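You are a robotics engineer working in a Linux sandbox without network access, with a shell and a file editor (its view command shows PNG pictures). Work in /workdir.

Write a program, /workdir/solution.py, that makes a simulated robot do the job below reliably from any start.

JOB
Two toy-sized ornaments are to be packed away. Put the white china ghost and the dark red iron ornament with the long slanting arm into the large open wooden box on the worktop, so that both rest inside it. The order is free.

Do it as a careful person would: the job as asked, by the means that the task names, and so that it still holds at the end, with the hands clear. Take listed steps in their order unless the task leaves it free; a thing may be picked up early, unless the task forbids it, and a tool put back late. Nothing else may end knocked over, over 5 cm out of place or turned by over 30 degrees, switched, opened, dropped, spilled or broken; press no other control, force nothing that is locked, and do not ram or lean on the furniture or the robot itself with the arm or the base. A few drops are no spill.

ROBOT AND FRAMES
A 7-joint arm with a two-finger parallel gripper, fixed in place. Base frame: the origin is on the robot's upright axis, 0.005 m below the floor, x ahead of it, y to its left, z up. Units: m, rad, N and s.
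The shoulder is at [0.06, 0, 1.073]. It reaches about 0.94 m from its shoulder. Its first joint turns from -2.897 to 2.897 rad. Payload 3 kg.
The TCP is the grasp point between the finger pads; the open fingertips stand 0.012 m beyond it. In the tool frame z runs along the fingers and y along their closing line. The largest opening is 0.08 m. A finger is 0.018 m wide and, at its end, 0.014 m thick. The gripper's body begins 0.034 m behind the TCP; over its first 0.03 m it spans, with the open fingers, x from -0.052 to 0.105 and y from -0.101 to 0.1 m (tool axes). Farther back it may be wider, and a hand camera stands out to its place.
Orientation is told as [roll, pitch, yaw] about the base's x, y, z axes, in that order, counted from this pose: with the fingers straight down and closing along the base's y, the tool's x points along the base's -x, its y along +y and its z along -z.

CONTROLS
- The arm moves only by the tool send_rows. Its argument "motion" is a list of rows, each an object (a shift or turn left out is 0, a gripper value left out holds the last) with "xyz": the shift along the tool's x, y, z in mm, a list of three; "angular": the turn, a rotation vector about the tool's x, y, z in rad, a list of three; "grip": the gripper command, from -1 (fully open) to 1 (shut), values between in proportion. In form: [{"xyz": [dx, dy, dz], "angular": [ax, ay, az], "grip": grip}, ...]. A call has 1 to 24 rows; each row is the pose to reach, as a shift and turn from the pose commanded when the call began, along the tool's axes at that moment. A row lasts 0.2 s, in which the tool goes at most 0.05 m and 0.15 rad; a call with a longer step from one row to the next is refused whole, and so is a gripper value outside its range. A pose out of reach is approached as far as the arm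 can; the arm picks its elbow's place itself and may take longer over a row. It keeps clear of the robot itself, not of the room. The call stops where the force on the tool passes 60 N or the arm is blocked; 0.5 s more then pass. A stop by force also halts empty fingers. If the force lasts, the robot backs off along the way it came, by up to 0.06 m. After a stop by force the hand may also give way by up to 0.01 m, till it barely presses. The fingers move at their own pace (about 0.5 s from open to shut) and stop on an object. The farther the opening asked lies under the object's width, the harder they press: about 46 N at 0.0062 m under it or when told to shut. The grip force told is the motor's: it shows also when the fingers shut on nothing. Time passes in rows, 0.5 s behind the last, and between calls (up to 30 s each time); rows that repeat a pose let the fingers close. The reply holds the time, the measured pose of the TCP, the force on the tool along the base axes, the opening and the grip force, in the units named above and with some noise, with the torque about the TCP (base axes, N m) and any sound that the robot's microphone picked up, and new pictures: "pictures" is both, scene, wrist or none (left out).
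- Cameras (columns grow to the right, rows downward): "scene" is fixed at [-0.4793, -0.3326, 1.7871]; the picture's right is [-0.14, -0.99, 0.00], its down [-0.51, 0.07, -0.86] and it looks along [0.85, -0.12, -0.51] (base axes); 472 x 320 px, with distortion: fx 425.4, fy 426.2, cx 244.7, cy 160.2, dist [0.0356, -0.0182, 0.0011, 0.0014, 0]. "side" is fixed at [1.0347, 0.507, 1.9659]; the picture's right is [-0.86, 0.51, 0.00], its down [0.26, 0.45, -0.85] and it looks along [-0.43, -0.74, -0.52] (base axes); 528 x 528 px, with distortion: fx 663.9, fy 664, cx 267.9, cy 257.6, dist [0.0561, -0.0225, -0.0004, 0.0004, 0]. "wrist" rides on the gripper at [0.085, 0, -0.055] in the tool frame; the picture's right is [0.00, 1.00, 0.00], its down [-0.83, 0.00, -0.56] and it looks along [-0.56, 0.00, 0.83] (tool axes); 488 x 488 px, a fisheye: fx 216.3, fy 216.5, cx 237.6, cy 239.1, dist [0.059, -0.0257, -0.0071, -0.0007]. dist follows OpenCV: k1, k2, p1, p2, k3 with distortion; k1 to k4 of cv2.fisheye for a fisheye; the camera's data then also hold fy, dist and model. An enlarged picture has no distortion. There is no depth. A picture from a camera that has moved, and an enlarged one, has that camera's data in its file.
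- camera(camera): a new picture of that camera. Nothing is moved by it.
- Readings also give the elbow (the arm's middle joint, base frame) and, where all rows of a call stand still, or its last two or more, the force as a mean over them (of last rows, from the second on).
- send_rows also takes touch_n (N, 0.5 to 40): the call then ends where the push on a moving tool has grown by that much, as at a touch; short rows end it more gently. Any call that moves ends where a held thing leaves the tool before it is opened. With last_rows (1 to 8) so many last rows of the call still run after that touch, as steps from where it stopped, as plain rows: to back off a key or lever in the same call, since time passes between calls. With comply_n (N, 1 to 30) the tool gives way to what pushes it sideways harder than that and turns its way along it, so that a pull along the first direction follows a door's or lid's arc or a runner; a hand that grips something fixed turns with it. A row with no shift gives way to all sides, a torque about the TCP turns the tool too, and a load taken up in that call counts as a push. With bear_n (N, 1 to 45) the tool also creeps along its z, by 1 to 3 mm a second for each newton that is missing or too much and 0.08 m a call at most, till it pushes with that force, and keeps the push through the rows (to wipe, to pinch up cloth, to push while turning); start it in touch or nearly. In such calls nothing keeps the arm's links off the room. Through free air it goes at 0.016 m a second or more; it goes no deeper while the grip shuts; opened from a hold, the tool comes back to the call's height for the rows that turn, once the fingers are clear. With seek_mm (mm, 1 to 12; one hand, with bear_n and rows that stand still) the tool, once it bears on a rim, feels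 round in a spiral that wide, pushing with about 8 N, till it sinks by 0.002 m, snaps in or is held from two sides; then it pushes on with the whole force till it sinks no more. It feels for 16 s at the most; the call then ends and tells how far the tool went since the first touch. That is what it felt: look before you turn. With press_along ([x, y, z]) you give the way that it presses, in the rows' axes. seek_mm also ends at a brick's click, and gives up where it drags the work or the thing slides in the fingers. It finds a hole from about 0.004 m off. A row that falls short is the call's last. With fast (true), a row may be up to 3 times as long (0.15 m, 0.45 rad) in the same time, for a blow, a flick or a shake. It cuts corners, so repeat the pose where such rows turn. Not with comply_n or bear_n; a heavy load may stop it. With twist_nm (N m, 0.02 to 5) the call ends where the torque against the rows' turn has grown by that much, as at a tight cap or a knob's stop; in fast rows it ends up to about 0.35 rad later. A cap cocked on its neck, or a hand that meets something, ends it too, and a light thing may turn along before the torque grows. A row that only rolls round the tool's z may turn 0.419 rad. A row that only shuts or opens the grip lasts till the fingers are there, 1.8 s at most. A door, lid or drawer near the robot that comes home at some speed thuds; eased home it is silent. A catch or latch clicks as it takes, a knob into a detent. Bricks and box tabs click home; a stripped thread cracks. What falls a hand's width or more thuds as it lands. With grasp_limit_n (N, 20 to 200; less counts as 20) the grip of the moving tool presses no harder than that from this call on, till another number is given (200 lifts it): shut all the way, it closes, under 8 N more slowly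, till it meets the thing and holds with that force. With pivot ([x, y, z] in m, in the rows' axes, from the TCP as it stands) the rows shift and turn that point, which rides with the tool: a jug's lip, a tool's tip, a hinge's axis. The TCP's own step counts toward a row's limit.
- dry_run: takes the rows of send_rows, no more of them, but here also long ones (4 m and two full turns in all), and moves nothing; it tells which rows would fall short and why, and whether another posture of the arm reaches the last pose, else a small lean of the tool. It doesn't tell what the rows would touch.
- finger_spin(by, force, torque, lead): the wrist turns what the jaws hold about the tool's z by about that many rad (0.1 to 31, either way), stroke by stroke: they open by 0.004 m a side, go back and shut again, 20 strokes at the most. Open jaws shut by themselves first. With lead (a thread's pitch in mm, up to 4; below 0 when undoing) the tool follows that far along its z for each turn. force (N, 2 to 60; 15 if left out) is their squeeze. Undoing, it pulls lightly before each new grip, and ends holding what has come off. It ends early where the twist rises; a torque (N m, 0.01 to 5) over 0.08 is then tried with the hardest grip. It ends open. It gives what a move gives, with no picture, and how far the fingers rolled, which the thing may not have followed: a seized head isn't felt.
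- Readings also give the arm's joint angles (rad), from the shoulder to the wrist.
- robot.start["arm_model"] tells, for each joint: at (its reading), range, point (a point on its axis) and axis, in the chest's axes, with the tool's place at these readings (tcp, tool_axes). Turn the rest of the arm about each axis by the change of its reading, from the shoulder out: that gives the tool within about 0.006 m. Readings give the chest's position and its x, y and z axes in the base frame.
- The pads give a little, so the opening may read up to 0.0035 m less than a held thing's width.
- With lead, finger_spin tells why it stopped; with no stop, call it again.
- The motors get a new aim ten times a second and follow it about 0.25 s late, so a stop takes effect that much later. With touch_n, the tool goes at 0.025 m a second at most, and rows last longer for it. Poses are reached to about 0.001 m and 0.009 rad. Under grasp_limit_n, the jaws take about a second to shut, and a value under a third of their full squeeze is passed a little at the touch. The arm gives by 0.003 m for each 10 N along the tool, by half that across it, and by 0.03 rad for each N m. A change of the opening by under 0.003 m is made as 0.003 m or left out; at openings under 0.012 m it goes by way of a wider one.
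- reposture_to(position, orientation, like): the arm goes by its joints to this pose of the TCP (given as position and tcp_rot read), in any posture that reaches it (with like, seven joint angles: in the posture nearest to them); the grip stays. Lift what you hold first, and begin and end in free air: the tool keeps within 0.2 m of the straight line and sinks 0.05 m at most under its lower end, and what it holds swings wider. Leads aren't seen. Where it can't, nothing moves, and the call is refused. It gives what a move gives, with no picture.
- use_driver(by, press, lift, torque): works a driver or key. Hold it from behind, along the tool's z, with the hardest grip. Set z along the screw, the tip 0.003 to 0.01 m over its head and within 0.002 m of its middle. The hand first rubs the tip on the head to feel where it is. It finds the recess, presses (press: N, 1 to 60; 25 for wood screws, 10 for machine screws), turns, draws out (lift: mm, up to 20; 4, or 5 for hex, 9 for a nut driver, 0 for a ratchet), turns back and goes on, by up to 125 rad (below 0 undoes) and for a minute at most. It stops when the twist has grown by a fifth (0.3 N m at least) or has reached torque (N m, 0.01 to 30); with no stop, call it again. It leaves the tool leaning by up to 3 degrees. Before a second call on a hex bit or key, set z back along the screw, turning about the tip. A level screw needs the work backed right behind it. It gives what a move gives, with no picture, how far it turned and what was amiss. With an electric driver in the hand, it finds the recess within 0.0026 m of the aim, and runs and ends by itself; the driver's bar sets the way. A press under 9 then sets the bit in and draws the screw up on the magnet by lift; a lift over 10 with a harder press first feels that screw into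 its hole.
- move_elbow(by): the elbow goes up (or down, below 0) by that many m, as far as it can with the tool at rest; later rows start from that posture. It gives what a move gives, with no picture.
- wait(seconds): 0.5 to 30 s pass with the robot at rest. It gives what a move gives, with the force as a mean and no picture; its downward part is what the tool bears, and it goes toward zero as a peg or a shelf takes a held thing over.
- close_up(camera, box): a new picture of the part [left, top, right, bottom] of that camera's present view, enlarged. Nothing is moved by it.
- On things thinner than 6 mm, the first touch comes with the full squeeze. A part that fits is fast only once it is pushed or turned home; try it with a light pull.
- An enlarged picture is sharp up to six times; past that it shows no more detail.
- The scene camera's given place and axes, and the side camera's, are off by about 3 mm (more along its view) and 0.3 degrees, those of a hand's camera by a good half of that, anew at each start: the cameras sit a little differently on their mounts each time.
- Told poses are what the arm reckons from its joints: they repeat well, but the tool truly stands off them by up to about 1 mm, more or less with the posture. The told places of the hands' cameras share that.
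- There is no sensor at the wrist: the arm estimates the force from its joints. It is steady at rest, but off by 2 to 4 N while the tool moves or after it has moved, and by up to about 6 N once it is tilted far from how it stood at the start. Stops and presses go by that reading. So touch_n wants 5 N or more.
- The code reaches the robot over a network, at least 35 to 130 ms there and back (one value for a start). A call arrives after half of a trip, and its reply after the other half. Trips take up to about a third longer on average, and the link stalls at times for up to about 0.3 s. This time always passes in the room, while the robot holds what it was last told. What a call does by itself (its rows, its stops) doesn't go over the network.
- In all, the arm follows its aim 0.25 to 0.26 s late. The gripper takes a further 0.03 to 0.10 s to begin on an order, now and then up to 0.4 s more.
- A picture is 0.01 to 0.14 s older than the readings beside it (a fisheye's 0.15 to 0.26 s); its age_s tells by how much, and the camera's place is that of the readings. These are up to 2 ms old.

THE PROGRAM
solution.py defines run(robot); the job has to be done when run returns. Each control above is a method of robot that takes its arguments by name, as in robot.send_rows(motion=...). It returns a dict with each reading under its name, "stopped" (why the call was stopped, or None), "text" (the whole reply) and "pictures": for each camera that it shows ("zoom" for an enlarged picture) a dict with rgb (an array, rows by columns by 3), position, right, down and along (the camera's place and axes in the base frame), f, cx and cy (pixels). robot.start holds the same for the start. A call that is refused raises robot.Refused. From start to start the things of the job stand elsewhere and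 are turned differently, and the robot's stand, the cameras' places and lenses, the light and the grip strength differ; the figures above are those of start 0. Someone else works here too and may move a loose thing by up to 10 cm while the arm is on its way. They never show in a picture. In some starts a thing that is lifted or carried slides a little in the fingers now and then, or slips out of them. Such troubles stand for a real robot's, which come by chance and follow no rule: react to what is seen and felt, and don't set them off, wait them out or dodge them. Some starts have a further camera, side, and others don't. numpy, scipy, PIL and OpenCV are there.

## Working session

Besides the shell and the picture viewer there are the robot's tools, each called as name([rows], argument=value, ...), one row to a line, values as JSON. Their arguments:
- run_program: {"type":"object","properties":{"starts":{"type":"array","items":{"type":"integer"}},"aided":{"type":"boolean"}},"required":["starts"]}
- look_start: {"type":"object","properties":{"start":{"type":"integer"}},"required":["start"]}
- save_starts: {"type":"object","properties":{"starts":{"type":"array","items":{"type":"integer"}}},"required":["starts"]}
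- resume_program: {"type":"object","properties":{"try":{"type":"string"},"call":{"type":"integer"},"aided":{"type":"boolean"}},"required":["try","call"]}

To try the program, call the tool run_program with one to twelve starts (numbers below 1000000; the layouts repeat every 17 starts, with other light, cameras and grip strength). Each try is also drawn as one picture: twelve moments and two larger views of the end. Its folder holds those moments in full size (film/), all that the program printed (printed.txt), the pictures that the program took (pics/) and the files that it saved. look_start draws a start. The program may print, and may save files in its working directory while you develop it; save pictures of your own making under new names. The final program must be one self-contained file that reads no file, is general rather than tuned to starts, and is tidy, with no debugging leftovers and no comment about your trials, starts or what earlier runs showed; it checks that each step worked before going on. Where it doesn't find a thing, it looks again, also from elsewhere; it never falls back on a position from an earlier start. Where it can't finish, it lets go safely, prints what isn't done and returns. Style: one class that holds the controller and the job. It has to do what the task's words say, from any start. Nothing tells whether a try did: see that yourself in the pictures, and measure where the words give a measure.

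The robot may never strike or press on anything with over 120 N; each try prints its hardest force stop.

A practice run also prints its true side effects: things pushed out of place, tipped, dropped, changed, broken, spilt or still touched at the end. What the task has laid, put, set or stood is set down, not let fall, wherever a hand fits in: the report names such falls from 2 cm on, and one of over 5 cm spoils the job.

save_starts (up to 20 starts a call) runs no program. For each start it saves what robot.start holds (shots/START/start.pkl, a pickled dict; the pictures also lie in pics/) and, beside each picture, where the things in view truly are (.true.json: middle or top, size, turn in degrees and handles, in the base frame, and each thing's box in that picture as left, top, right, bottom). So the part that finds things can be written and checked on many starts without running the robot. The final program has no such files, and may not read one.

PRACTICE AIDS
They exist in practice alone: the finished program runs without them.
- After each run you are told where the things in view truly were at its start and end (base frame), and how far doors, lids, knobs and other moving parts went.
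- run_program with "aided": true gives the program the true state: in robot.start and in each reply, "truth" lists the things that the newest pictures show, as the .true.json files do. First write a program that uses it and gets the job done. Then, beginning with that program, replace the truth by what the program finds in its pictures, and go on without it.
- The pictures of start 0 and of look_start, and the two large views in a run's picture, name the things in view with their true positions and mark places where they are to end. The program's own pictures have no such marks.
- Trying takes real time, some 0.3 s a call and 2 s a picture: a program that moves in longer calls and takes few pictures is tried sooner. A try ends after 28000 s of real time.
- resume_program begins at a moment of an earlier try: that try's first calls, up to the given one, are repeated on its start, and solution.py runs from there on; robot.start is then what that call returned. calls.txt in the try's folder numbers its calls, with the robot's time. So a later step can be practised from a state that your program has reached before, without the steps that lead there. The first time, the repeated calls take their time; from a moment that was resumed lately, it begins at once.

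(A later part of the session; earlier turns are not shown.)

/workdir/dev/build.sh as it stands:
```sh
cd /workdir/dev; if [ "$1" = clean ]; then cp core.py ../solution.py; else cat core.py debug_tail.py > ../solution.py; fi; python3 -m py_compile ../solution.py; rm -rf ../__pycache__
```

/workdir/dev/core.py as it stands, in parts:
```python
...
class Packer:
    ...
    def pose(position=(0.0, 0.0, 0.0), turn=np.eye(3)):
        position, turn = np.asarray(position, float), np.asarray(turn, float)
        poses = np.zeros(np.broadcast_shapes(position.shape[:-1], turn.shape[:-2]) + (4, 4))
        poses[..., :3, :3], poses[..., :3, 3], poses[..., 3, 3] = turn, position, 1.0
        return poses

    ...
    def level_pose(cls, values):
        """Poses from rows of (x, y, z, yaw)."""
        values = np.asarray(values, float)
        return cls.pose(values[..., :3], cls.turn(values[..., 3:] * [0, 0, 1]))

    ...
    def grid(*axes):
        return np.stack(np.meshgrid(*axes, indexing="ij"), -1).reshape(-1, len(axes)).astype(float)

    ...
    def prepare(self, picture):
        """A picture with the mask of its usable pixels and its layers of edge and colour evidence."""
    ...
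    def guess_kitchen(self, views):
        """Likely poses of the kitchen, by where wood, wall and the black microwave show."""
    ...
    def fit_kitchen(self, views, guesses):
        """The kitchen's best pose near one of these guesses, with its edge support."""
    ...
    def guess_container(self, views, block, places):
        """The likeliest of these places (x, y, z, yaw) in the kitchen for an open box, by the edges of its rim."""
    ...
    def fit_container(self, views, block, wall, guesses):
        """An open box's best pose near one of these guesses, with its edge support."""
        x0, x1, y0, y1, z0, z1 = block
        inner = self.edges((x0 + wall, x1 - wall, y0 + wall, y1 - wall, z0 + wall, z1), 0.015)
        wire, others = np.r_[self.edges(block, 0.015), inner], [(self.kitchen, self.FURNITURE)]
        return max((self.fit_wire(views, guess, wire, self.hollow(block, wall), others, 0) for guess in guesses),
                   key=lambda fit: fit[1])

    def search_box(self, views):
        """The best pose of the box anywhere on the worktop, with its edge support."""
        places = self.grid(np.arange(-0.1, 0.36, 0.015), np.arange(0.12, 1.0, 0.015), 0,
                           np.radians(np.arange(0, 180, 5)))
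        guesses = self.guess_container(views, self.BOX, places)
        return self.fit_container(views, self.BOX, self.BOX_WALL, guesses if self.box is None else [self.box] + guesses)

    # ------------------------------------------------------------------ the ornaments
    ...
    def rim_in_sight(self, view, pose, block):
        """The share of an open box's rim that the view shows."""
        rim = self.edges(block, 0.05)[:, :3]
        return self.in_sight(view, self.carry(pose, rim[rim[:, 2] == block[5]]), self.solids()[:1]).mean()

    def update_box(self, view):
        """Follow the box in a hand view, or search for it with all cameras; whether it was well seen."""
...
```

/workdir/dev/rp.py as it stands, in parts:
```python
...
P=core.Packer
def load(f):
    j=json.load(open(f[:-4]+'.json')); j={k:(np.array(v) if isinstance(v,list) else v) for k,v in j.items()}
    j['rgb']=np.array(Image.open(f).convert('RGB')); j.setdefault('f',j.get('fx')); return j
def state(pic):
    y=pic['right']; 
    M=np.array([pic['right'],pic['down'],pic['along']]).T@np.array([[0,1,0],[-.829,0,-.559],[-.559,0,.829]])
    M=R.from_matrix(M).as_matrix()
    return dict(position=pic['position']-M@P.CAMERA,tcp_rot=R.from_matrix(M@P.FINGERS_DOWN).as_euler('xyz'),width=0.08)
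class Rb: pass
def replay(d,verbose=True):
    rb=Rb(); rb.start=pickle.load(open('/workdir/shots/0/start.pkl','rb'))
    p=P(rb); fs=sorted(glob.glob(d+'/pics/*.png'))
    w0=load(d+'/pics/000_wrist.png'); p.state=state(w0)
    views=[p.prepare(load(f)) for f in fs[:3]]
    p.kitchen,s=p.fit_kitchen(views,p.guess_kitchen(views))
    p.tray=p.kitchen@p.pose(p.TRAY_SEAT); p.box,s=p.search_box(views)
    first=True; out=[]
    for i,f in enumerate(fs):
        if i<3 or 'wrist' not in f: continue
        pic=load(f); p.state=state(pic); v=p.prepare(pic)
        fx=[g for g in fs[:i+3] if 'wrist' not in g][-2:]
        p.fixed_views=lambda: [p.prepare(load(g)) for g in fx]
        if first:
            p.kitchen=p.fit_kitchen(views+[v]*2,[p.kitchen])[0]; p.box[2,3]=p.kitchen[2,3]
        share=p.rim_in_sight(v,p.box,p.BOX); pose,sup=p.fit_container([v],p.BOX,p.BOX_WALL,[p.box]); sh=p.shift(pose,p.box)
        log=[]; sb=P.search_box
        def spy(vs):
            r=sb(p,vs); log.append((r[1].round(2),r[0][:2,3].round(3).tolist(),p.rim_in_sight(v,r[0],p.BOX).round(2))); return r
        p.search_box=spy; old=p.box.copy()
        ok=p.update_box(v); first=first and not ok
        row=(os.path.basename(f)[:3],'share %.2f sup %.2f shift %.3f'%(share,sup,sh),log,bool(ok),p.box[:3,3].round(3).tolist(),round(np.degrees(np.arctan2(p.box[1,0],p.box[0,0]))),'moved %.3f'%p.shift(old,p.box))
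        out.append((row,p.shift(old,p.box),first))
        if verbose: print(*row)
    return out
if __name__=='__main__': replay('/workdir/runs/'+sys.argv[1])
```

```bash
cd /workdir/dev && export OMP_NUM_THREADS=1 OPENBLAS_NUM_THREADS=1 && ls ../shots | tr '\n' ' '; cat > b1.py <<'E'
from rp import *
def true_box(n):
    for f in glob.glob(f'/workdir/shots/{n%17}/pics/*.true.json'):
        j=json.load(open(f)); j=j if isinstance(j,list) else j.get('things',j.get('truth'))
        for t in j:
            if t['name'].startswith('fruit'):
                return np.array(t['centre']),np.radians([v for k,v in t.items() if 'turn' in k or 'yaw' in k][0])
def err(pose,tb):
    a=(np.arctan2(pose[1,0],pose[0,0])-tb[1]+np.pi/2)%np.pi-np.pi/2
    return np.linalg.norm(pose[:2,3]-tb[0][:2])+0.1*abs(a)
def cands(p,views):
    places=p.grid(np.arange(-0.1,0.36,0.015),np.arange(0.12,1.0,0.015),0,np.radians(np.arange(0,180,5)))
    return [p.fit_container(views,p.BOX,p.BOX_WALL,[g]) for g in p.guess_container(views,p.BOX,places)]
def setup(d):
    rb=Rb(); rb.start=pickle.load(open('/workdir/shots/0/start.pkl','rb'))
    p=P(rb); fs=sorted(glob.glob(d+'/pics/*.png'))
    p.state=state(load(d+'/pics/000_wrist.png'))
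    views=[p.prepare(load(f)) for f in fs[:3]]
    p.kitchen,s=p.fit_kitchen(views,p.guess_kitchen(views))
    p.tray=p.kitchen@p.pose(p.TRAY_SEAT)
    return p,fs,views
RUNS=sorted(sum((glob.glob(f'/workdir/runs/{k}_*') for k in ('013','015','018','022')),[]))
if __name__=='__main__':
  for d in RUNS[int(sys.argv[1])::2]:
    n=int(d.split('start')[1]); tb=true_box(n)
    p,fs,views=setup(d); o=[]
    def rep(vs):
        c=cands(p,vs); t=max([s for q,s in c if err(q,tb)<0.03]+[0]); f=max([s for q,s in c if err(q,tb)>=0.03]+[0])
        o.append('%.2f/%.2f%s'%(t,f,'!' if f>t else ' ')); return max(c,key=lambda x:x[1])[0]
    p.box=rep(views); rep([views[0],views[2]])
    pic=load(fs[3]); p.state=state(pic); v=p.prepare(pic)
    p.kitchen=p.fit_kitchen(views+[v]*2,[p.kitchen])[0]
    rep([v]); rep([v]+views[:2]); rep([v,v]+views)
    print(n,n%17,*o,'share %.2f'%p.rim_in_sight(v,p.box,p.BOX),flush=True)
E
(python3 b1.py 0 > b1a.txt 2>&1 & python3 b1.py 1 > b1b.txt 2>&1; wait); echo "start layout | start views | no side | hand | hand+fixed | 2hand+start"; sort -k2,2n b1a.txt b1b.txt
```

```text
0 1 10 11 12 13 14 15 16 17 18 19 2 20 21 22 23 24 25 26 27 28 29 3 30 31 32 33 4 5 6 7 8 9 start layout | start views | no side | hand | hand+fixed | 2hand+start
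                  ~~~~^^^^^^^^^^^^^^^^^^^^^^^^^
                  ~~~~^^^^^^^^^^^^^^^^^^^^^^^^^
                ~~~~^^^^^^^^^^^^^^^^
                ~~~~^^^^^^^^^^^^^^^^
               ~~~~~^^^
               ~~~~~^^^
    j=json.load(open(f[:-4]+'.json')); j={k:(np.array(v) if isinstance(v,list) else v) for k,v in j.items()}
    j=json.load(open(f[:-4]+'.json')); j={k:(np.array(v) if isinstance(v,list) else v) for k,v in j.items()}
    p,fs,views=setup(d); o=[]
    p,fs,views=setup(d); o=[]
    p.state=state(load(d+'/pics/000_wrist.png'))
    p.state=state(load(d+'/pics/000_wrist.png'))
  File "/workdir/dev/b1.py", line 17, in setup
  File "/workdir/dev/b1.py", line 17, in setup
  File "/workdir/dev/b1.py", line 26, in <module>
  File "/workdir/dev/b1.py", line 26, in <module>
  File "/workdir/dev/rp.py", line 7, in load
  File "/workdir/dev/rp.py", line 7, in load
FileNotFoundError: [Errno 2] No such file or directory: '/workdir/runs/013_start102/pics/000_wrist.json'
FileNotFoundError: [Errno 2] No such file or directory: '/workdir/runs/013_start103/pics/000_wrist.json'
Traceback (most recent call last):
Traceback (most recent call last):
```

```bash
cd /workdir && for d in runs/01[3-9]* runs/02*; do echo -n "$(basename $d):$(ls $d/pics 2>/dev/null | wc -l) "; done; echo; df -h /workdir | tail -1; ls runs/*/rec.pkl | wc -l
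```

```text
013_start102:0 013_start103:0 013_start104:0 013_start105:0 013_start106:0 013_start107:0 013_start108:0 013_start109:0 013_start110:0 013_start111:0 013_start112:0 013_start113:0 014_start112:0 015_start114:58 015_start115:44 015_start116:70 015_start117:58 015_start118:42 015_start420017:48 015_start5101:38 015_start5102:38 015_start5105:34 015_start73311:40 015_start888888:50 015_start999001:32 016_start116:20 017_start112:56 017_start116:54 018_start200:44 018_start201:46 018_start202:50 018_start203:46 018_start204:52 018_start205:38 018_start206:38 018_start207:58 018_start208:66 018_start209:34 018_start210:64 018_start211:76 019_start210:42 019_start211:48 020_start210:12 021_start211:12 022_start123456:56 022_start212:36 022_start213:44 022_start214:36 022_start215:88 022_start216:42 022_start271828:42 022_start31415:46 022_start654321:54 022_start777001:58 022_start808080:50 022_start90210:52 
/dev/vda        252G  2.9G   79G   4% /
46
```

```bash
cd /workdir/dev && export OMP_NUM_THREADS=1 OPENBLAS_NUM_THREADS=1 && mkdir -p data && for d in ../runs/015_* ../runs/018_* ../runs/022_*; do mkdir -p data/$(basename $d); cp -r $d/pics data/$(basename $d)/; done; sed -i "s#glob.glob(f'/workdir/runs/{k}_\*') for k in ('013','015','018','022')#glob.glob(f'/workdir/dev/data/{k}_*') for k in ('015','018','022')#" b1.py; (python3 b1.py 0 > b1a.txt 2>&1 & python3 b1.py 1 > b1b.txt 2>&1; wait); echo "start layout | start views | no side | hand | hand+fixed | 2hand+start"; sort -k2,2n b1a.txt b1b.txt
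```

```text
start layout | start views | no side | hand | hand+fixed | 2hand+start
204 0 0.42/0.00  0.44/0.00  0.44/0.27  0.42/0.00  0.42/0.22  share 1.00
205 1 0.44/0.21  0.42/0.20  0.39/0.28  0.42/0.27  0.41/0.19  share 0.75
5101 1 0.49/0.00  0.47/0.20  0.49/0.33  0.50/0.31  0.49/0.00  share 0.64
123456 2 0.43/0.00  0.45/0.00  0.47/0.23  0.42/0.00  0.44/0.00  share 1.00
206 2 0.46/0.16  0.47/0.19  0.44/0.22  0.45/0.18  0.45/0.00  share 1.00
5102 2 0.44/0.00  0.43/0.00  0.43/0.32  0.44/0.00  0.43/0.00  share 1.00
808080 2 0.47/0.22  0.46/0.18  0.46/0.33  0.48/0.00  0.46/0.00  share 1.00
207 3 0.43/0.21  0.44/0.24  0.41/0.22  0.41/0.22  0.40/0.00  share 1.00
208 4 0.45/0.19  0.47/0.26  0.43/0.28  0.43/0.19  0.42/0.24  share 1.00
209 5 0.45/0.21  0.53/0.23  0.49/0.23  0.44/0.25  0.46/0.20  share 1.00
5105 5 0.43/0.21  0.42/0.20  0.47/0.23  0.42/0.17  0.43/0.15  share 1.00
210 6 0.44/0.17  0.44/0.20  0.45/0.32  0.44/0.19  0.44/0.19  share 0.61
211 7 0.43/0.17  0.42/0.16  0.46/0.26  0.43/0.20  0.44/0.23  share 0.96
73311 7 0.44/0.21  0.44/0.00  0.42/0.25  0.44/0.24  0.43/0.22  share 1.00
212 8 0.46/0.24  0.47/0.00  0.45/0.28  0.45/0.21  0.45/0.21  share 1.00
654321 8 0.44/0.20  0.42/0.24  0.45/0.30  0.44/0.14  0.44/0.15  share 0.68
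90210 8 0.45/0.19  0.45/0.17  0.45/0.28  0.43/0.19  0.44/0.20  share 1.00
213 9 0.45/0.00  0.45/0.11  0.40/0.20  0.44/0.16  0.42/0.00  share 0.75
888888 9 0.47/0.20  0.45/0.21  0.40/0.21  0.46/0.18  0.43/0.18  share 0.75
214 10 0.44/0.20  0.44/0.29  0.41/0.28  0.43/0.16  0.42/0.13  share 1.00
215 11 0.45/0.00  0.45/0.00  0.41/0.26  0.44/0.17  0.43/0.00  share 1.00
114 12 0.39/0.00  0.40/0.34  0.40/0.30  0.41/0.00  0.38/0.23  share 0.68
216 12 0.40/0.23  0.41/0.25  0.45/0.29  0.41/0.25  0.41/0.26  share 1.00
115 13 0.40/0.19  0.48/0.18  0.41/0.30  0.39/0.22  0.40/0.22  share 0.89
200 13 0.38/0.19  0.44/0.19  0.41/0.26  0.35/0.16  0.37/0.21  share 0.89
999001 13 0.39/0.18  0.40/0.17  0.41/0.25  0.39/0.18  0.39/0.20  share 0.89
116 14 0.44/0.20  0.48/0.25  0.43/0.26  0.42/0.21  0.41/0.20  share 1.00
201 14 0.44/0.00  0.42/0.22  0.42/0.26  0.44/0.20  0.42/0.00  share 1.00
117 15 0.40/0.18  0.45/0.20  0.46/0.24  0.38/0.17  0.38/0.18  share 0.79
202 15 0.35/0.17  0.39/0.17  0.48/0.29  0.35/0.18  0.35/0.18  share 0.86
271828 15 0.41/0.21  0.42/0.20  0.48/0.25  0.42/0.22  0.43/0.22  share 0.64
420017 15 0.43/0.16  0.42/0.19  0.47/0.24  0.42/0.19  0.43/0.20  share 0.57
118 16 0.46/0.30  0.48/0.30  0.51/0.33  0.46/0.27  0.47/0.28  share 0.61
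203 16 0.45/0.29  0.44/0.33  0.41/0.32  0.44/0.26  0.44/0.28  share 0.89
31415 16 0.43/0.26  0.45/0.29  0.47/0.31  0.43/0.25  0.43/0.26  share 0.61
777001 16 0.40/0.16  0.38/0.22  0.44/0.28  0.42/0.23  0.41/0.23  share 0.61
```

```bash
cd /workdir/dev && export OMP_NUM_THREADS=1 OPENBLAS_NUM_THREADS=1 && cat > b2.py <<'E'
from b1 import *
for d in RUNS[int(sys.argv[1])::2]:
    n=int(d.split('start')[1]); tb=true_box(n)
    fs=sorted(glob.glob(d+'/pics/*.png'))
    ev=[i for i in range(3,len(fs)-2) if 'scene' in fs[i+1]]
    if not ev or n==116: continue
    p,fs,views=setup(d)
    pic=load(fs[3]); p.state=state(pic); v=p.prepare(pic)
    p.kitchen=p.fit_kitchen(views+[v]*2,[p.kitchen])[0]
    T=p.level_pose((*tb[0][:2],p.kitchen[2,3],tb[1])); p.box=T
    for i in ev:
        pic=load(fs[i]); p.state=state(pic); vs=[p.prepare(load(f)) for f in fs[i:i+3]]
        c=cands(p,vs); t=max([s for q,s in c if err(q,tb)<0.03]+[0]); f=max([(s,err(q,tb),p.rim_in_sight(vs[0],q,p.BOX)) for q,s in c if err(q,tb)>=0.03]+[(0,0,0)])
        q,s=p.fit_container(vs,p.BOX,p.BOX_WALL,[T]); q1,s1=p.fit_container(vs[:1],p.BOX,p.BOX_WALL,[T])
        print(n,n%17,os.path.basename(fs[i])[:3],'share %.2f hand %.2f e%.3f | all %.2f e%.3f | blind %.2f | false %.2f at %.2f share %.2f'%(p.rim_in_sight(vs[0],T,p.BOX),s1,err(q1,tb),s,err(q,tb),t,*f),'!' if f[0]>s-0.03 else '',flush=True)
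E
(python3 b2.py 0 > b2a.txt 2>&1 & python3 b2.py 1 > b2b.txt 2>&1; wait); sort -k2,2n b2a.txt b2b.txt
```

```text
204 0 003 share 1.00 hand 0.44 e0.004 | all 0.42 e0.002 | blind 0.42 | false 0.00 at 0.00 share 0.00 
204 0 096 share 0.36 hand 0.21 e0.006 | all 0.32 e0.003 | blind 0.32 | false 0.26 at 0.05 share 0.29 
204 0 107 share 0.43 hand 0.39 e0.010 | all 0.32 e0.001 | blind 0.32 | false 0.17 at 0.18 share 0.25 
205 1 036 share 0.43 hand 0.17 e0.003 | all 0.29 e0.005 | blind 0.29 | false 0.23 at 0.24 share 0.18 
5101 1 037 share 0.43 hand 0.22 e0.030 | all 0.32 e0.001 | blind 0.32 | false 0.24 at 0.14 share 0.18 
123456 2 088 share 0.32 hand 0.12 e0.004 | all 0.30 e0.008 | blind 0.30 | false 0.15 at 0.40 share 1.00 
123456 2 132 share 0.39 hand 0.20 e0.003 | all 0.25 e0.009 | blind 0.26 | false 0.18 at 0.05 share 0.36 
206 2 077 share 0.43 hand 0.24 e0.006 | all 0.29 e0.004 | blind 0.29 | false 0.17 at 0.25 share 0.57 
5102 2 082 share 0.39 hand 0.25 e0.007 | all 0.31 e0.007 | blind 0.31 | false 0.00 at 0.00 share 0.00 
207 3 007 share 1.00 hand 0.41 e0.004 | all 0.41 e0.009 | blind 0.41 | false 0.23 at 0.13 share 0.79 
207 3 015 share 0.50 hand 0.43 e0.005 | all 0.44 e0.011 | blind 0.44 | false 0.27 at 0.10 share 0.46 
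207 3 062 share 0.71 hand 0.44 e0.012 | all 0.31 e0.009 | blind 0.31 | false 0.24 at 0.04 share 0.79 
207 3 070 share 0.43 hand 0.44 e0.010 | all 0.36 e0.011 | blind 0.36 | false 0.24 at 0.09 share 0.46 
207 3 091 share 0.43 hand 0.23 e0.009 | all 0.25 e0.016 | blind 0.24 | false 0.20 at 0.12 share 0.36 
207 3 102 share 0.50 hand 0.36 e0.013 | all 0.28 e0.013 | blind 0.28 | false 0.18 at 0.11 share 0.61 
208 4 018 share 0.36 hand 0.36 e0.003 | all 0.45 e0.003 | blind 0.45 | false 0.19 at 0.50 share 0.54 
211 7 119 share 0.36 hand 0.47 e0.007 | all 0.38 e0.004 | blind 0.38 | false 0.26 at 0.04 share 0.46 
211 7 176 share 0.36 hand 0.17 e0.007 | all 0.33 e0.006 | blind 0.33 | false 0.23 at 0.43 share 0.29 
654321 8 038 share 0.82 hand 0.31 e0.008 | all 0.34 e0.011 | blind 0.34 | false 0.18 at 0.24 share 0.79 
654321 8 049 share 0.57 hand 0.40 e0.009 | all 0.33 e0.005 | blind 0.33 | false 0.20 at 0.07 share 0.54 
654321 8 061 share 0.54 hand 0.38 e0.011 | all 0.34 e0.003 | blind 0.34 | false 0.21 at 0.07 share 0.61 
654321 8 086 share 0.43 hand 0.24 e0.008 | all 0.29 e0.007 | blind 0.29 | false 0.16 at 0.08 share 0.29 
654321 8 103 share 1.00 hand 0.39 e0.007 | all 0.41 e0.004 | blind 0.41 | false 0.23 at 0.08 share 1.00 
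213 9 018 share 0.32 hand 0.38 e0.008 | all 0.46 e0.004 | blind 0.46 | false 0.00 at 0.00 share 0.00 
888888 9 037 share 0.54 hand 0.33 e0.010 | all 0.38 e0.006 | blind 0.38 | false 0.18 at 0.24 share 0.71 
888888 9 065 share 0.36 hand 0.39 e0.011 | all 0.48 e0.003 | blind 0.48 | false 0.27 at 0.11 share 0.18 
888888 9 087 share 0.43 hand 0.25 e0.017 | all 0.37 e0.004 | blind 0.37 | false 0.19 at 0.24 share 0.54 
888888 9 098 share 0.50 hand 0.35 e0.020 | all 0.39 e0.005 | blind 0.39 | false 0.23 at 0.09 share 0.46 
214 10 065 share 0.89 hand 0.38 e0.025 | all 0.43 e0.006 | blind 0.44 | false 0.31 at 0.13 share 0.64 
215 11 177 share 0.43 hand 0.19 e0.023 | all 0.25 e0.005 | blind 0.25 | false 0.20 at 0.42 share 0.57 
215 11 216 share 0.46 hand 0.19 e0.016 | all 0.34 e0.003 | blind 0.34 | false 0.21 at 0.09 share 0.39 
114 12 006 share 0.68 hand 0.40 e0.006 | all 0.40 e0.006 | blind 0.40 | false 0.00 at 0.00 share 0.00 
114 12 138 share 0.50 hand 0.35 e0.012 | all 0.34 e0.008 | blind 0.34 | false 0.00 at 0.00 share 0.00 
216 12 026 share 0.50 hand 0.34 e0.010 | all 0.34 e0.003 | blind 0.34 | false 0.23 at 0.51 share 0.68 
115 13 042 share 0.39 hand 0.15 e0.005 | all 0.30 e0.006 | blind 0.30 | false 0.20 at 0.05 share 0.39 
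115 13 053 share 0.43 hand 0.38 e0.011 | all 0.32 e0.006 | blind 0.32 | false 0.16 at 0.29 share 0.29 
200 13 006 share 0.89 hand 0.41 e0.004 | all 0.34 e0.009 | blind 0.34 | false 0.16 at 0.29 share 0.82 
200 13 032 share 0.39 hand 0.20 e0.014 | all 0.29 e0.006 | blind 0.29 | false 0.19 at 0.31 share 0.14 
200 13 043 share 0.43 hand 0.37 e0.006 | all 0.29 e0.008 | blind 0.29 | false 0.17 at 0.30 share 0.14 
201 14 077 share 0.71 hand 0.39 e0.010 | all 0.43 e0.002 | blind 0.43 | false 0.18 at 0.17 share 0.57 
201 14 083 share 0.50 hand 0.33 e0.027 | all 0.43 e0.002 | blind 0.43 | false 0.23 at 0.08 share 0.46 
117 15 006 share 0.75 hand 0.46 e0.006 | all 0.38 e0.007 | blind 0.38 | false 0.18 at 0.29 share 1.00 
117 15 082 share 0.32 hand 0.34 e0.008 | all 0.41 e0.011 | blind 0.41 | false 0.22 at 0.33 share 0.32 
117 15 103 share 0.36 hand 0.23 e0.015 | all 0.31 e0.012 | blind 0.31 | false 0.23 at 0.09 share 0.32 
117 15 113 share 0.43 hand 0.33 e0.013 | all 0.31 e0.010 | blind 0.31 | false 0.25 at 0.03 share 0.43 
117 15 120 share 1.00 hand 0.49 e0.006 | all 0.34 e0.004 | blind 0.34 | false 0.26 at 0.50 share 0.82 
202 15 006 share 0.86 hand 0.48 e0.011 | all 0.35 e0.003 | blind 0.35 | false 0.18 at 0.43 share 1.00 
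202 15 014 share 0.32 hand 0.40 e0.011 | all 0.37 e0.004 | blind 0.37 | false 0.16 at 0.29 share 0.64 
202 15 041 share 0.36 hand 0.22 e0.024 | all 0.27 e0.006 | blind 0.27 | false 0.18 at 0.37 share 0.11 
202 15 068 share 0.36 hand 0.35 e0.006 | all 0.37 e0.004 | blind 0.37 | false 0.18 at 0.34 share 0.36 
271828 15 035 share 0.39 hand 0.21 e0.026 | all 0.25 e0.007 | blind 0.26 | false 0.18 at 0.35 share 0.18 
271828 15 047 share 0.39 hand 0.40 e0.008 | all 0.33 e0.004 | blind 0.33 | false 0.17 at 0.35 share 0.14 
420017 15 121 share 0.54 hand 0.37 e0.013 | all 0.36 e0.008 | blind 0.36 | false 0.21 at 0.31 share 1.00 
118 16 071 share 0.39 hand 0.23 e0.018 | all 0.31 e0.004 | blind 0.31 | false 0.18 at 0.51 share 0.00 
118 16 087 share 0.36 hand 0.20 e0.006 | all 0.32 e0.005 | blind 0.32 | false 0.20 at 0.09 share 0.25 
203 16 018 share 0.46 hand 0.37 e0.007 | all 0.33 e0.005 | blind 0.33 | false 0.31 at 0.50 share 0.25 !
203 16 071 share 0.71 hand 0.24 e0.013 | all 0.33 e0.005 | blind 0.33 | false 0.17 at 0.26 share 0.64 
203 16 087 share 0.39 hand 0.23 e0.006 | all 0.31 e0.005 | blind 0.31 | false 0.18 at 0.06 share 0.32 
31415 16 063 share 0.93 hand 0.43 e0.009 | all 0.33 e0.002 | blind 0.33 | false 0.21 at 0.51 share 0.96 
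31415 16 072 share 0.71 hand 0.24 e0.011 | all 0.29 e0.004 | blind 0.29 | false 0.22 at 0.50 share 0.21 
31415 16 086 share 0.36 hand 0.21 e0.004 | all 0.25 e0.005 | blind 0.25 | false 0.27 at 0.29 share 0.00 !
777001 16 022 share 0.50 hand 0.34 e0.009 | all 0.28 e0.012 | blind 0.28 | false 0.29 at 0.51 share 0.25 !
777001 16 028 share 0.36 hand 0.34 e0.022 | all 0.29 e0.007 | blind 0.29 | false 0.32 at 0.51 share 0.14 !
777001 16 051 share 0.64 hand 0.36 e0.009 | all 0.33 e0.006 | blind 0.33 | false 0.19 at 0.30 share 0.89 
777001 16 120 share 0.61 hand 0.25 e0.005 | all 0.29 e0.003 | blind 0.29 | false 0.20 at 0.29 share 0.25 
```

```bash
cd /workdir/dev && export OMP_NUM_THREADS=1 OPENBLAS_NUM_THREADS=1 && python3 - <<'E'
s=open('core.py').read()
a='''        """The best pose of the box anywhere on the worktop, with its edge support."""
'''
b='''        """The box's best pose on the worktop, with its edge support; a move has to show the clearer, the farther."""
'''
b='''        """The box's best pose on the worktop, with its edge support; in doubt, the one nearer to its last place."""
'''
assert a in s; s=s.replace(a,b)
a='''        return self.fit_container(views, self.BOX, self.BOX_WALL, guesses if self.box is None else [self.box] + guesses)
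'''
b='''        if self.box is None:
            return self.fit_container(views, self.BOX, self.BOX_WALL, guesses)
        fits = [self.fit_container(views, self.BOX, self.BOX_WALL, [guess]) for guess in [self.box] + guesses]
        return max(fits, key=lambda fit: fit[1] - min(0.3 * np.linalg.norm((fit[0] - self.box)[:3, 3]), 0.09))
'''
assert a in s; s=s.replace(a,b)
open('core.py','w').write(s)
E
awk 'length>120' core.py; cp core.py core_v8.py
cat > b3.py <<'E'
from b1 import *
rng=np.random.default_rng(int(sys.argv[1]))
for d in RUNS[int(sys.argv[1])::2]:
    n=int(d.split('start')[1]); tb=true_box(n)
    fs=sorted(glob.glob(d+'/pics/*.png'))
    ev=[i for i in range(3,len(fs)-2) if 'scene' in fs[i+1]]
    if not ev or n==116: continue
    p,fs,views=setup(d)
    pic=load(fs[3]); p.state=state(pic); v=p.prepare(pic)
    p.kitchen=p.fit_kitchen(views+[v]*2,[p.kitchen])[0]
    T=p.level_pose((*tb[0][:2],p.kitchen[2,3],tb[1]))
    for i in ev:
        pic=load(fs[i]); p.state=state(pic); vs=[p.prepare(load(f)) for f in fs[i:i+3]]; o=[]
        a=rng.uniform(0,6.3); M=p.level_pose((0.1*np.cos(a),0.1*np.sin(a),0,rng.uniform(-.3,.3)))
        for fx,B in ((vs[1:],T),(vs[1:2],T),(vs[1:],T@M)):
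            p.fixed_views=lambda: fx; p.box=B.copy(); sh=p.rim_in_sight(vs[0],B,p.BOX); p.update_box(vs[0]); o.append(err(p.box,tb))
        print(n,os.path.basename(fs[i])[:3],*np.round(o,3),round(sh,2),flush=True)
E
(python3 b3.py 0 > b3a.txt 2>&1 & python3 b3.py 1 > b3b.txt 2>&1; wait); cat b3a.txt b3b.txt | awk '{n++; if($3>0.03)a++; if($4>0.03)b++; if($5>0.03)c++; if($3>0.03||$4>0.03||$5>0.03)print} END{print n" events; wrong: unmoved "a+0", unmoved without side "b+0", moved 10cm "c+0}'
```

```text
5101 037 0.001 0.0 0.126 0.21
888888 065 0.0 0.0 0.128 0.29
200 032 0.006 0.006 0.123 0.18
202 014 0.0 0.0 0.129 0.21
204 096 0.002 0.009 0.111 0.25
123456 132 0.003 0.01 0.123 0.25
213 018 0.0 0.0 0.107 0.29
215 177 0.0 0.0 0.12 0.46
117 082 0.0 0.0 0.105 0.18
207 091 0.0 0.0 0.126 0.5
31415 086 0.0 0.005 0.125 0.21
65 events; wrong: unmoved 0, unmoved without side 0, moved 10cm 11
```

```bash
cd /workdir/dev && bash build.sh clean && cmp core.py ../solution.py && echo clean
```

```text
clean
```

run_program(starts=[300,301,302,303,304,305,306,307,308,309])

```text
start 300: the program ran to its end; ended at 141 s after 91 calls; force stops 0; side effects: none; picture: runs/023_start300/film.png
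truly, at the start (base frame, m): china ghost ornament middle [0.601, 0.36, 1.29], turned -94.0 degrees; fruit crate middle [0.252, 0.786, 0.964], turned -36.0 degrees; antique stirrer ornament middle [0.332, 0.355, 0.973], turned 44.0 degrees; little wooden tray middle [0.572, 0.342, 1.234], turned -51.0 degrees
truly, at the end (base frame, m): china ghost ornament middle [0.227, 0.848, 0.993], turned -33.0 degrees; fruit crate middle [0.252, 0.786, 0.964], turned -36.0 degrees; antique stirrer ornament middle [0.352, 0.716, 0.982], turned -18.0 degrees; iron spider ornament middle [0.481, 0.693, 1.509], turned 39.0 degrees; cutlery chest top drawer middle [0.295, 0.505, 0.774], slid to 0.0621 (shut 0.0, open 0.36); teaspoon middle [0.195, 0.55, 0.758], turned 40.0 degrees; teaspoon middle [0.221, 0.519, 0.758], turned 38.0 degrees
truly, parts that move: microwave door turns from 0 (shut) to 100 (open) degrees: 0 at the start, 0 to 0 on the way, 0 at the end; cutlery chest top drawer slides from 0 (shut) to 360 (open) mm: 62.1 at the start, 62.1 to 62.1 on the way, 62.1 at the end; microwave timer dial turns from 0 (shut) to 240 (open) degrees: 0 at the start, 0 to 0 on the way, 0 at the end; pan cupboard drawer slides from 0 (shut) to 360 (open) mm: 0 at the start, 0 to 0 on the way, 0 at the end; baking cupboard right drawer slides from 0 (shut) to 360 (open) mm: 0 at the start, 0 to 0 on the way, 0 at the end; cutlery chest second drawer slides from 0 (shut) to 360 (open) mm: 0 at the start, 0 to 0 on the way, 0 at the end; microwave turntable turns from 0 (shut) to 360 (open) degrees: 0 at the start, 0 to 0 on the way, 0 at the end
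Setback: the iron is not where the hand expected it.
Both ornaments rest in the box.

start 301: the program ran to its end; ended at 108 s after 77 calls; force stops 0; side effects: none; picture: runs/023_start301/film.png
truly, at the start (base frame, m): china ghost ornament middle [0.678, 0.156, 1.272], turned 22.0 degrees; fruit crate middle [0.21, 0.607, 0.946], turned 49.0 degrees; antique stirrer ornament middle [0.478, 0.378, 0.956], turned -36.0 degrees; iron spider ornament middle [0.54, 0.537, 1.492], turned 46.0 degrees
truly, at the end (base frame, m): china ghost ornament middle [0.29, 0.653, 0.975], turned 67.0 degrees; fruit crate middle [0.21, 0.607, 0.946], turned 49.0 degrees; antique stirrer ornament middle [0.15, 0.533, 0.965], turned 24.0 degrees; driftwood ornament middle [0.305, 0.834, 1.608], turned 46.0 degrees
truly, parts that move: cutlery chest top drawer slides from 0 (shut) to 360 (open) mm: 0 at the start, 0 to 0 on the way, 0 at the end; microwave door turns from 0 (shut) to 100 (open) degrees: 0 at the start, 0 to 0 on the way, 0 at the end; cutlery chest second drawer slides from 0 (shut) to 360 (open) mm: 0 at the start, 0 to 0 on the way, 0 at the end; baking cupboard right drawer slides from 0 (shut) to 360 (open) mm: 29.9 at the start, 29.9 to 29.9 on the way, 29.9 at the end; microwave turntable turns from 0 (shut) to 360 (open) degrees: 0 at the start, 0 to 0 on the way, 0 at the end; microwave timer dial turns from 0 (shut) to 240 (open) degrees: 0 at the start, 0 to 0 on the way, 0 at the end
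Both ornaments rest in the box.

start 302: the program ran to its end; ended at 119 s after 75 calls; force stops 0; side effects: none; picture: runs/023_start302/film.png
truly, at the start (base frame, m): china ghost ornament middle [0.731, 0.075, 1.274], turned 110.0 degrees; fruit crate middle [0.32, 0.558, 0.948], turned -119.0 degrees; antique stirrer ornament middle [0.522, 0.113, 0.958], turned -57.0 degrees
truly, at the end (base frame, m): china ghost ornament middle [0.295, 0.569, 0.977], turned -160.0 degrees; fruit crate middle [0.32, 0.558, 0.948], turned -119.0 degrees; antique stirrer ornament middle [0.38, 0.656, 0.967], turned 48.0 degrees; driftwood ornament middle [0.395, 0.696, 1.61], turned 44.0 degrees
truly, parts that move: microwave door turns from 0 (shut) to 100 (open) degrees: 0 at the start, 0 to 0 on the way, 0 at the end; cutlery chest top drawer slides from 0 (shut) to 360 (open) mm: 0 at the start, 0 to 0 on the way, 0 at the end; cutlery chest second drawer slides from 0 (shut) to 360 (open) mm: 0 at the start, 0 to 0 on the way, 0 at the end; pan cupboard drawer slides from 0 (shut) to 360 (open) mm: 33.2 at the start, 33.2 to 33.2 on the way, 33.2 at the end; baking cupboard right drawer slides from 0 (shut) to 360 (open) mm: 0 at the start, 0 to 0 on the way, 0 at the end; microwave turntable turns from 0 (shut) to 360 (open) degrees: 0 at the start, 0 to 0 on the way, 0 at the end
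Both ornaments rest in the box.

start 303: the program ran to its end; ended at 115 s after 78 calls; force stops 0; side effects: none; picture: runs/023_start303/film.png
truly, at the start (base frame, m): china ghost ornament middle [0.653, 0.317, 1.28], turned -59.0 degrees; fruit crate middle [0.348, 0.734, 0.954], turned 152.0 degrees; antique stirrer ornament middle [0.424, 0.313, 0.963], turned -28.0 degrees; little wooden tray middle [0.675, 0.266, 1.224], turned -43.0 degrees; iron spider ornament middle [0.536, 0.601, 1.499], turned 47.0 degrees
truly, at the end (base frame, m): china ghost ornament middle [0.402, 0.709, 0.983], turned 5.0 degrees; fruit crate middle [0.348, 0.734, 0.954], turned 152.0 degrees; antique stirrer ornament middle [0.274, 0.782, 0.972], turned 105.0 degrees; iron spider ornament middle [0.536, 0.601, 1.499], turned 47.0 degrees
truly, parts that move: microwave door turns from 0 (shut) to 100 (open) degrees: 0 at the start, 0 to 0 on the way, 0 at the end; cutlery chest top drawer slides from 0 (shut) to 360 (open) mm: 0 at the start, 0 to 0 on the way, 0 at the end; cutlery chest second drawer slides from 0 (shut) to 360 (open) mm: 0 at the start, 0 to 0 on the way, 0 at the end; microwave turntable turns from 0 (shut) to 360 (open) degrees: 0 at the start, 0 to 0 on the way, 0 at the end
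Both ornaments rest in the box.

start 304: the program ran to its end; ended at 135 s after 92 calls; force stops 0; side effects: none; picture: runs/023_start304/film.png
truly, at the start (base frame, m): china ghost ornament middle [0.648, 0.245, 1.277], turned 159.0 degrees; fruit crate middle [0.186, 0.701, 0.951], turned -145.0 degrees; antique stirrer ornament middle [0.459, 0.322, 0.961], turned 109.0 degrees; iron spider ornament middle [0.508, 0.547, 1.497], turned 48.0 degrees
truly, at the end (base frame, m): china ghost ornament middle [0.074, 0.695, 0.98], turned -96.0 degrees; fruit crate middle [0.186, 0.701, 0.951], turned -145.0 degrees; antique stirrer ornament middle [0.288, 0.769, 0.97], turned -162.0 degrees; driftwood ornament middle [0.263, 0.836, 1.613], turned 48.0 degrees
truly, parts that move: cutlery chest top drawer slides from 0 (shut) to 360 (open) mm: 0 at the start, 0 to 0 on the way, 0 at the end; microwave door turns from 0 (shut) to 100 (open) degrees: 0 at the start, 0 to 0 on the way, 0 at the end; cutlery chest second drawer slides from 0 (shut) to 360 (open) mm: 44.1 at the start, 44.1 to 44.1 on the way, 44.1 at the end; baking cupboard right drawer slides from 0 (shut) to 360 (open) mm: 0 at the start, 0 to 0 on the way, 0 at the end; microwave timer dial turns from 0 (shut) to 240 (open) degrees: 0 at the start, 0 to 0 on the way, 0 at the end; microwave turntable turns from 0 (shut) to 360 (open) degrees: 0 at the start, 0 to 0 on the way, 0 at the end
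Setback: the ghost is not where the hand expected it.
Both ornaments rest in the box.

start 305: the program ran to its end; ended at 146 s after 96 calls; force stops 0; side effects: none; picture: runs/023_start305/film.png
truly, at the start (base frame, m): china ghost ornament middle [0.573, -0.311, 1.281], turned -144.0 degrees; fruit crate middle [0.751, 0.338, 0.955], turned 175.0 degrees; antique stirrer ornament middle [0.576, 0.096, 0.964], turned 68.0 degrees; iron spider ornament middle [0.761, 0.015, 1.5], turned -3.0 degrees
truly, at the end (base frame, m): china ghost ornament middle [0.868, 0.326, 0.984], turned -130.0 degrees; fruit crate middle [0.751, 0.338, 0.955], turned 175.0 degrees; antique stirrer ornament middle [0.667, 0.37, 0.973], turned 39.0 degrees; driftwood ornament middle [0.831, 0.387, 1.617], turned -3.0 degrees; iron spider ornament middle [0.761, 0.015, 1.5], turned -3.0 degrees
truly, parts that move: cutlery chest top drawer slides from 0 (shut) to 360 (open) mm: 0 at the start, 0 to 0 on the way, 0 at the end; baking cupboard right drawer slides from 0 (shut) to 360 (open) mm: 0 at the start, 0 to 0 on the way, 0 at the end; microwave door turns from 0 (shut) to 100 (open) degrees: 0 at the start, 0 to 0 on the way, 0 at the end; microwave turntable turns from 0 (shut) to 360 (open) degrees: 0 at the start, 0 to 0 on the way, -0 at the end
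Setback: the iron is not where the hand expected it.
Both ornaments rest in the box.

start 306: the program ran to its end; ended at 119 s after 80 calls; force stops 0; side effects: none; picture: runs/023_start306/film.png
truly, at the start (base frame, m): china ghost ornament middle [0.15, -0.729, 1.286], turned -160.0 degrees; fruit crate middle [0.643, -0.44, 0.96], turned -44.0 degrees; antique stirrer ornament middle [0.426, -0.643, 0.969], turned -174.0 degrees
truly, at the end (base frame, m): china ghost ornament middle [0.665, -0.5, 0.989], turned -101.0 degrees; fruit crate middle [0.643, -0.44, 0.96], turned -44.0 degrees; antique stirrer ornament middle [0.569, -0.376, 0.978], turned -84.0 degrees; iron spider ornament middle [0.522, -0.63, 1.505], turned -48.0 degrees; driftwood ornament middle [0.836, -0.419, 1.622], turned -48.0 degrees
truly, parts that move: microwave door turns from 0 (shut) to 100 (open) degrees: 0 at the start, 0 to 0 on the way, 0 at the end; cutlery chest top drawer slides from 0 (shut) to 360 (open) mm: 57.8 at the start, 57.8 to 57.8 on the way, 57.8 at the end; baking cupboard right drawer slides from 0 (shut) to 360 (open) mm: 53.6 at the start, 53.6 to 53.6 on the way, 53.6 at the end; microwave turntable turns from 0 (shut) to 360 (open) degrees: 0 at the start, 0 to 0 on the way, 0 at the end; microwave timer dial turns from 0 (shut) to 240 (open) degrees: 0 at the start, 0 to 0 on the way, 0 at the end
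Both ornaments rest in the box.

start 307: the program ran to its end; ended at 112 s after 76 calls; force stops 0; side effects: none; picture: runs/023_start307/film.png
truly, at the start (base frame, m): china ghost ornament middle [0.54, -0.421, 1.281], turned -66.0 degrees; fruit crate middle [0.545, 0.155, 0.955], turned -69.0 degrees; antique stirrer ornament middle [0.58, -0.195, 0.964], turned -86.0 degrees; iron spider ornament middle [0.696, -0.066, 1.5], turned 4.0 degrees; driftwood ornament middle [0.721, 0.312, 1.616], turned 4.0 degrees
truly, at the end (base frame, m): china ghost ornament middle [0.583, 0.196, 0.984], turned 25.0 degrees; fruit crate middle [0.545, 0.155, 0.955], turned -69.0 degrees; antique stirrer ornament middle [0.575, 0.039, 0.973], turned -87.0 degrees; iron spider ornament middle [0.696, -0.066, 1.5], turned 4.0 degrees
truly, parts that move: microwave door turns from 0 (shut) to 100 (open) degrees: 0 at the start, 0 to 0 on the way, 0 at the end; microwave turntable turns from 0 (shut) to 360 (open) degrees: 0 at the start, 0 to 0 on the way, -0 at the end; microwave timer dial turns from 0 (shut) to 240 (open) degrees: 0 at the start, 0 to 0 on the way, 0 at the end
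Both ornaments rest in the box.

start 308: the program ran to its end; ended at 116 s after 82 calls; force stops 0; side effects: ghost ornament was dropped, not set down; china ghost ornament was let fall 15 cm into its place; picture: runs/023_start308/film.png
truly, at the start (base frame, m): china ghost ornament middle [0.692, 0.179, 1.28], turned -58.0 degrees; fruit crate middle [0.353, 0.636, 0.954], turned 111.0 degrees; antique stirrer ornament middle [0.608, 0.403, 0.963], turned -55.0 degrees; iron spider ornament middle [0.541, 0.508, 1.499], turned 44.0 degrees
truly, at the end (base frame, m): china ghost ornament middle [0.384, 0.781, 0.945], turned -110.0 degrees; fruit crate middle [0.353, 0.636, 0.954], turned 111.0 degrees; antique stirrer ornament middle [0.38, 0.544, 0.972], turned -42.0 degrees; driftwood ornament middle [0.315, 0.812, 1.616], turned 44.0 degrees; iron spider ornament middle [0.541, 0.508, 1.499], turned 44.0 degrees
truly, parts that move: cutlery chest top drawer slides from 0 (shut) to 360 (open) mm: 0 at the start, 0 to 0 on the way, 0 at the end; microwave door turns from 0 (shut) to 100 (open) degrees: 0 at the start, 0 to 0 on the way, 0 at the end; cutlery chest second drawer slides from 0 (shut) to 360 (open) mm: 0 at the start, 0 to 0 on the way, 0 at the end; microwave turntable turns from 0 (shut) to 360 (open) degrees: 0 at the start, 0 to 0 on the way, 0 at the end
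Setback: the ghost slipped out of the fingers.
Both ornaments rest in the box.

start 309: the program ran to its end; ended at 114 s after 72 calls; force stops 0; side effects: none; picture: runs/023_start309/film.png
truly, at the start (base frame, m): china ghost ornament middle [0.518, 0.319, 1.286], turned 93.0 degrees; fruit crate middle [0.251, 0.671, 0.96], turned -36.0 degrees; antique stirrer ornament middle [0.236, 0.297, 0.969], turned 118.0 degrees; little wooden tray middle [0.505, 0.285, 1.23], turned -39.0 degrees; iron spider ornament middle [0.34, 0.608, 1.505], turned 51.0 degrees; birch cone ornament middle [0.522, 0.515, 1.64], turned 51.0 degrees
truly, at the end (base frame, m): china ghost ornament middle [0.345, 0.64, 0.989], turned 123.0 degrees; fruit crate middle [0.251, 0.671, 0.96], turned -36.0 degrees; antique stirrer ornament middle [0.174, 0.722, 0.978], turned -77.0 degrees; iron spider ornament middle [0.34, 0.608, 1.505], turned 51.0 degrees; little wooden tray middle [0.505, 0.285, 1.23], turned -39.0 degrees; cutlery chest top drawer middle [0.239, 0.433, 0.771], slid to 0.0 (shut 0.0, open 0.36)
truly, parts that move: microwave door turns from 0 (shut) to 100 (open) degrees: 0 at the start, 0 to 0 on the way, 0 at the end; cutlery chest top drawer slides from 0 (shut) to 360 (open) mm: 0 at the start, 0 to 0 on the way, 0 at the end; cutlery chest second drawer slides from 0 (shut) to 360 (open) mm: 0 at the start, 0 to 0 on the way, 0 at the end; baking cupboard right drawer slides from 0 (shut) to 360 (open) mm: 55 at the start, 55 to 55 on the way, 55 at the end; microwave turntable turns from 0 (shut) to 360 (open) degrees: 0 at the start, 0 to 0 on the way, 0 at the end
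Both ornaments rest in the box.
```

View /workdir/runs/023_start308/film.png

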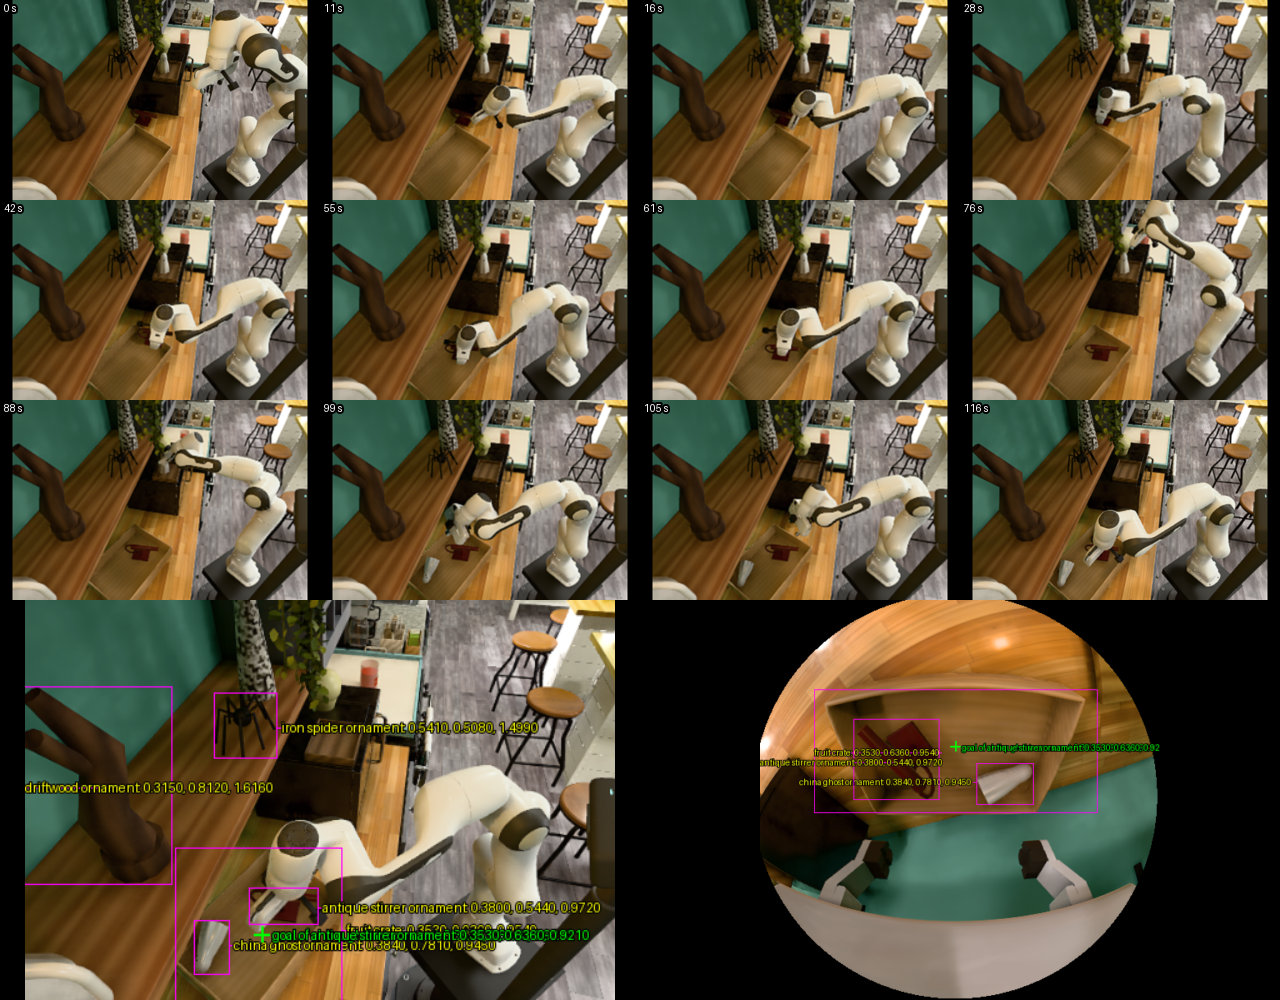

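```bash
cd /workdir && tail -32 runs/023_start308/calls.txt | awk '{printf "%s; ", $0}'; echo; for f in $(ls runs/023_start308/pics/*wrist.json | tail -7); do echo $(basename $f) $(cut -c1-45 $f); done
```

```text
51 78.6 s reposture_to; 52 79.7 s wait; 53 79.7 s camera; 54 82.4 s send_rows; 55 83.5 s wait; 56 83.5 s camera; 57 86.6 s send_rows; 58 87.6 s wait; 59 87.7 s camera; 60 90.5 s send_rows; 61 91.4 s send_rows; 62 93.5 s send_rows; 63 96.0 s reposture_to; 64 97.5 s reposture_to; 65 99.3 s reposture_to; 66 99.3 s camera; 67 100.6 s send_rows; 68 101.8 s reposture_to; 69 102.7 s reposture_to; 70 103.6 s reposture_to; 71 104.7 s wait; 72 104.7 s camera; 73 107.0 s reposture_to; 74 108.2 s reposture_to; 75 109.5 s reposture_to; 76 110.5 s wait; 77 110.6 s camera; 78 112.3 s reposture_to; 79 113.4 s reposture_to; 80 114.5 s reposture_to; 81 115.6 s wait; 82 115.6 s camera; 
065_wrist.json {"position": [0.5524, 0.0975, 1.3425], "right
069_wrist.json {"position": [0.5782, 0.1135, 1.3136], "right
073_wrist.json {"position": [0.6076, 0.1304, 1.2844], "right
082_wrist.json {"position": [0.3826, 0.4978, 1.1553], "right
089_wrist.json {"position": [0.3586, 0.3507, 1.1413], "right
095_wrist.json {"position": [0.242, 0.5065, 1.16], "right":
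100_wrist.json {"position": [0.1577, 0.5646, 1.2465], "right
```

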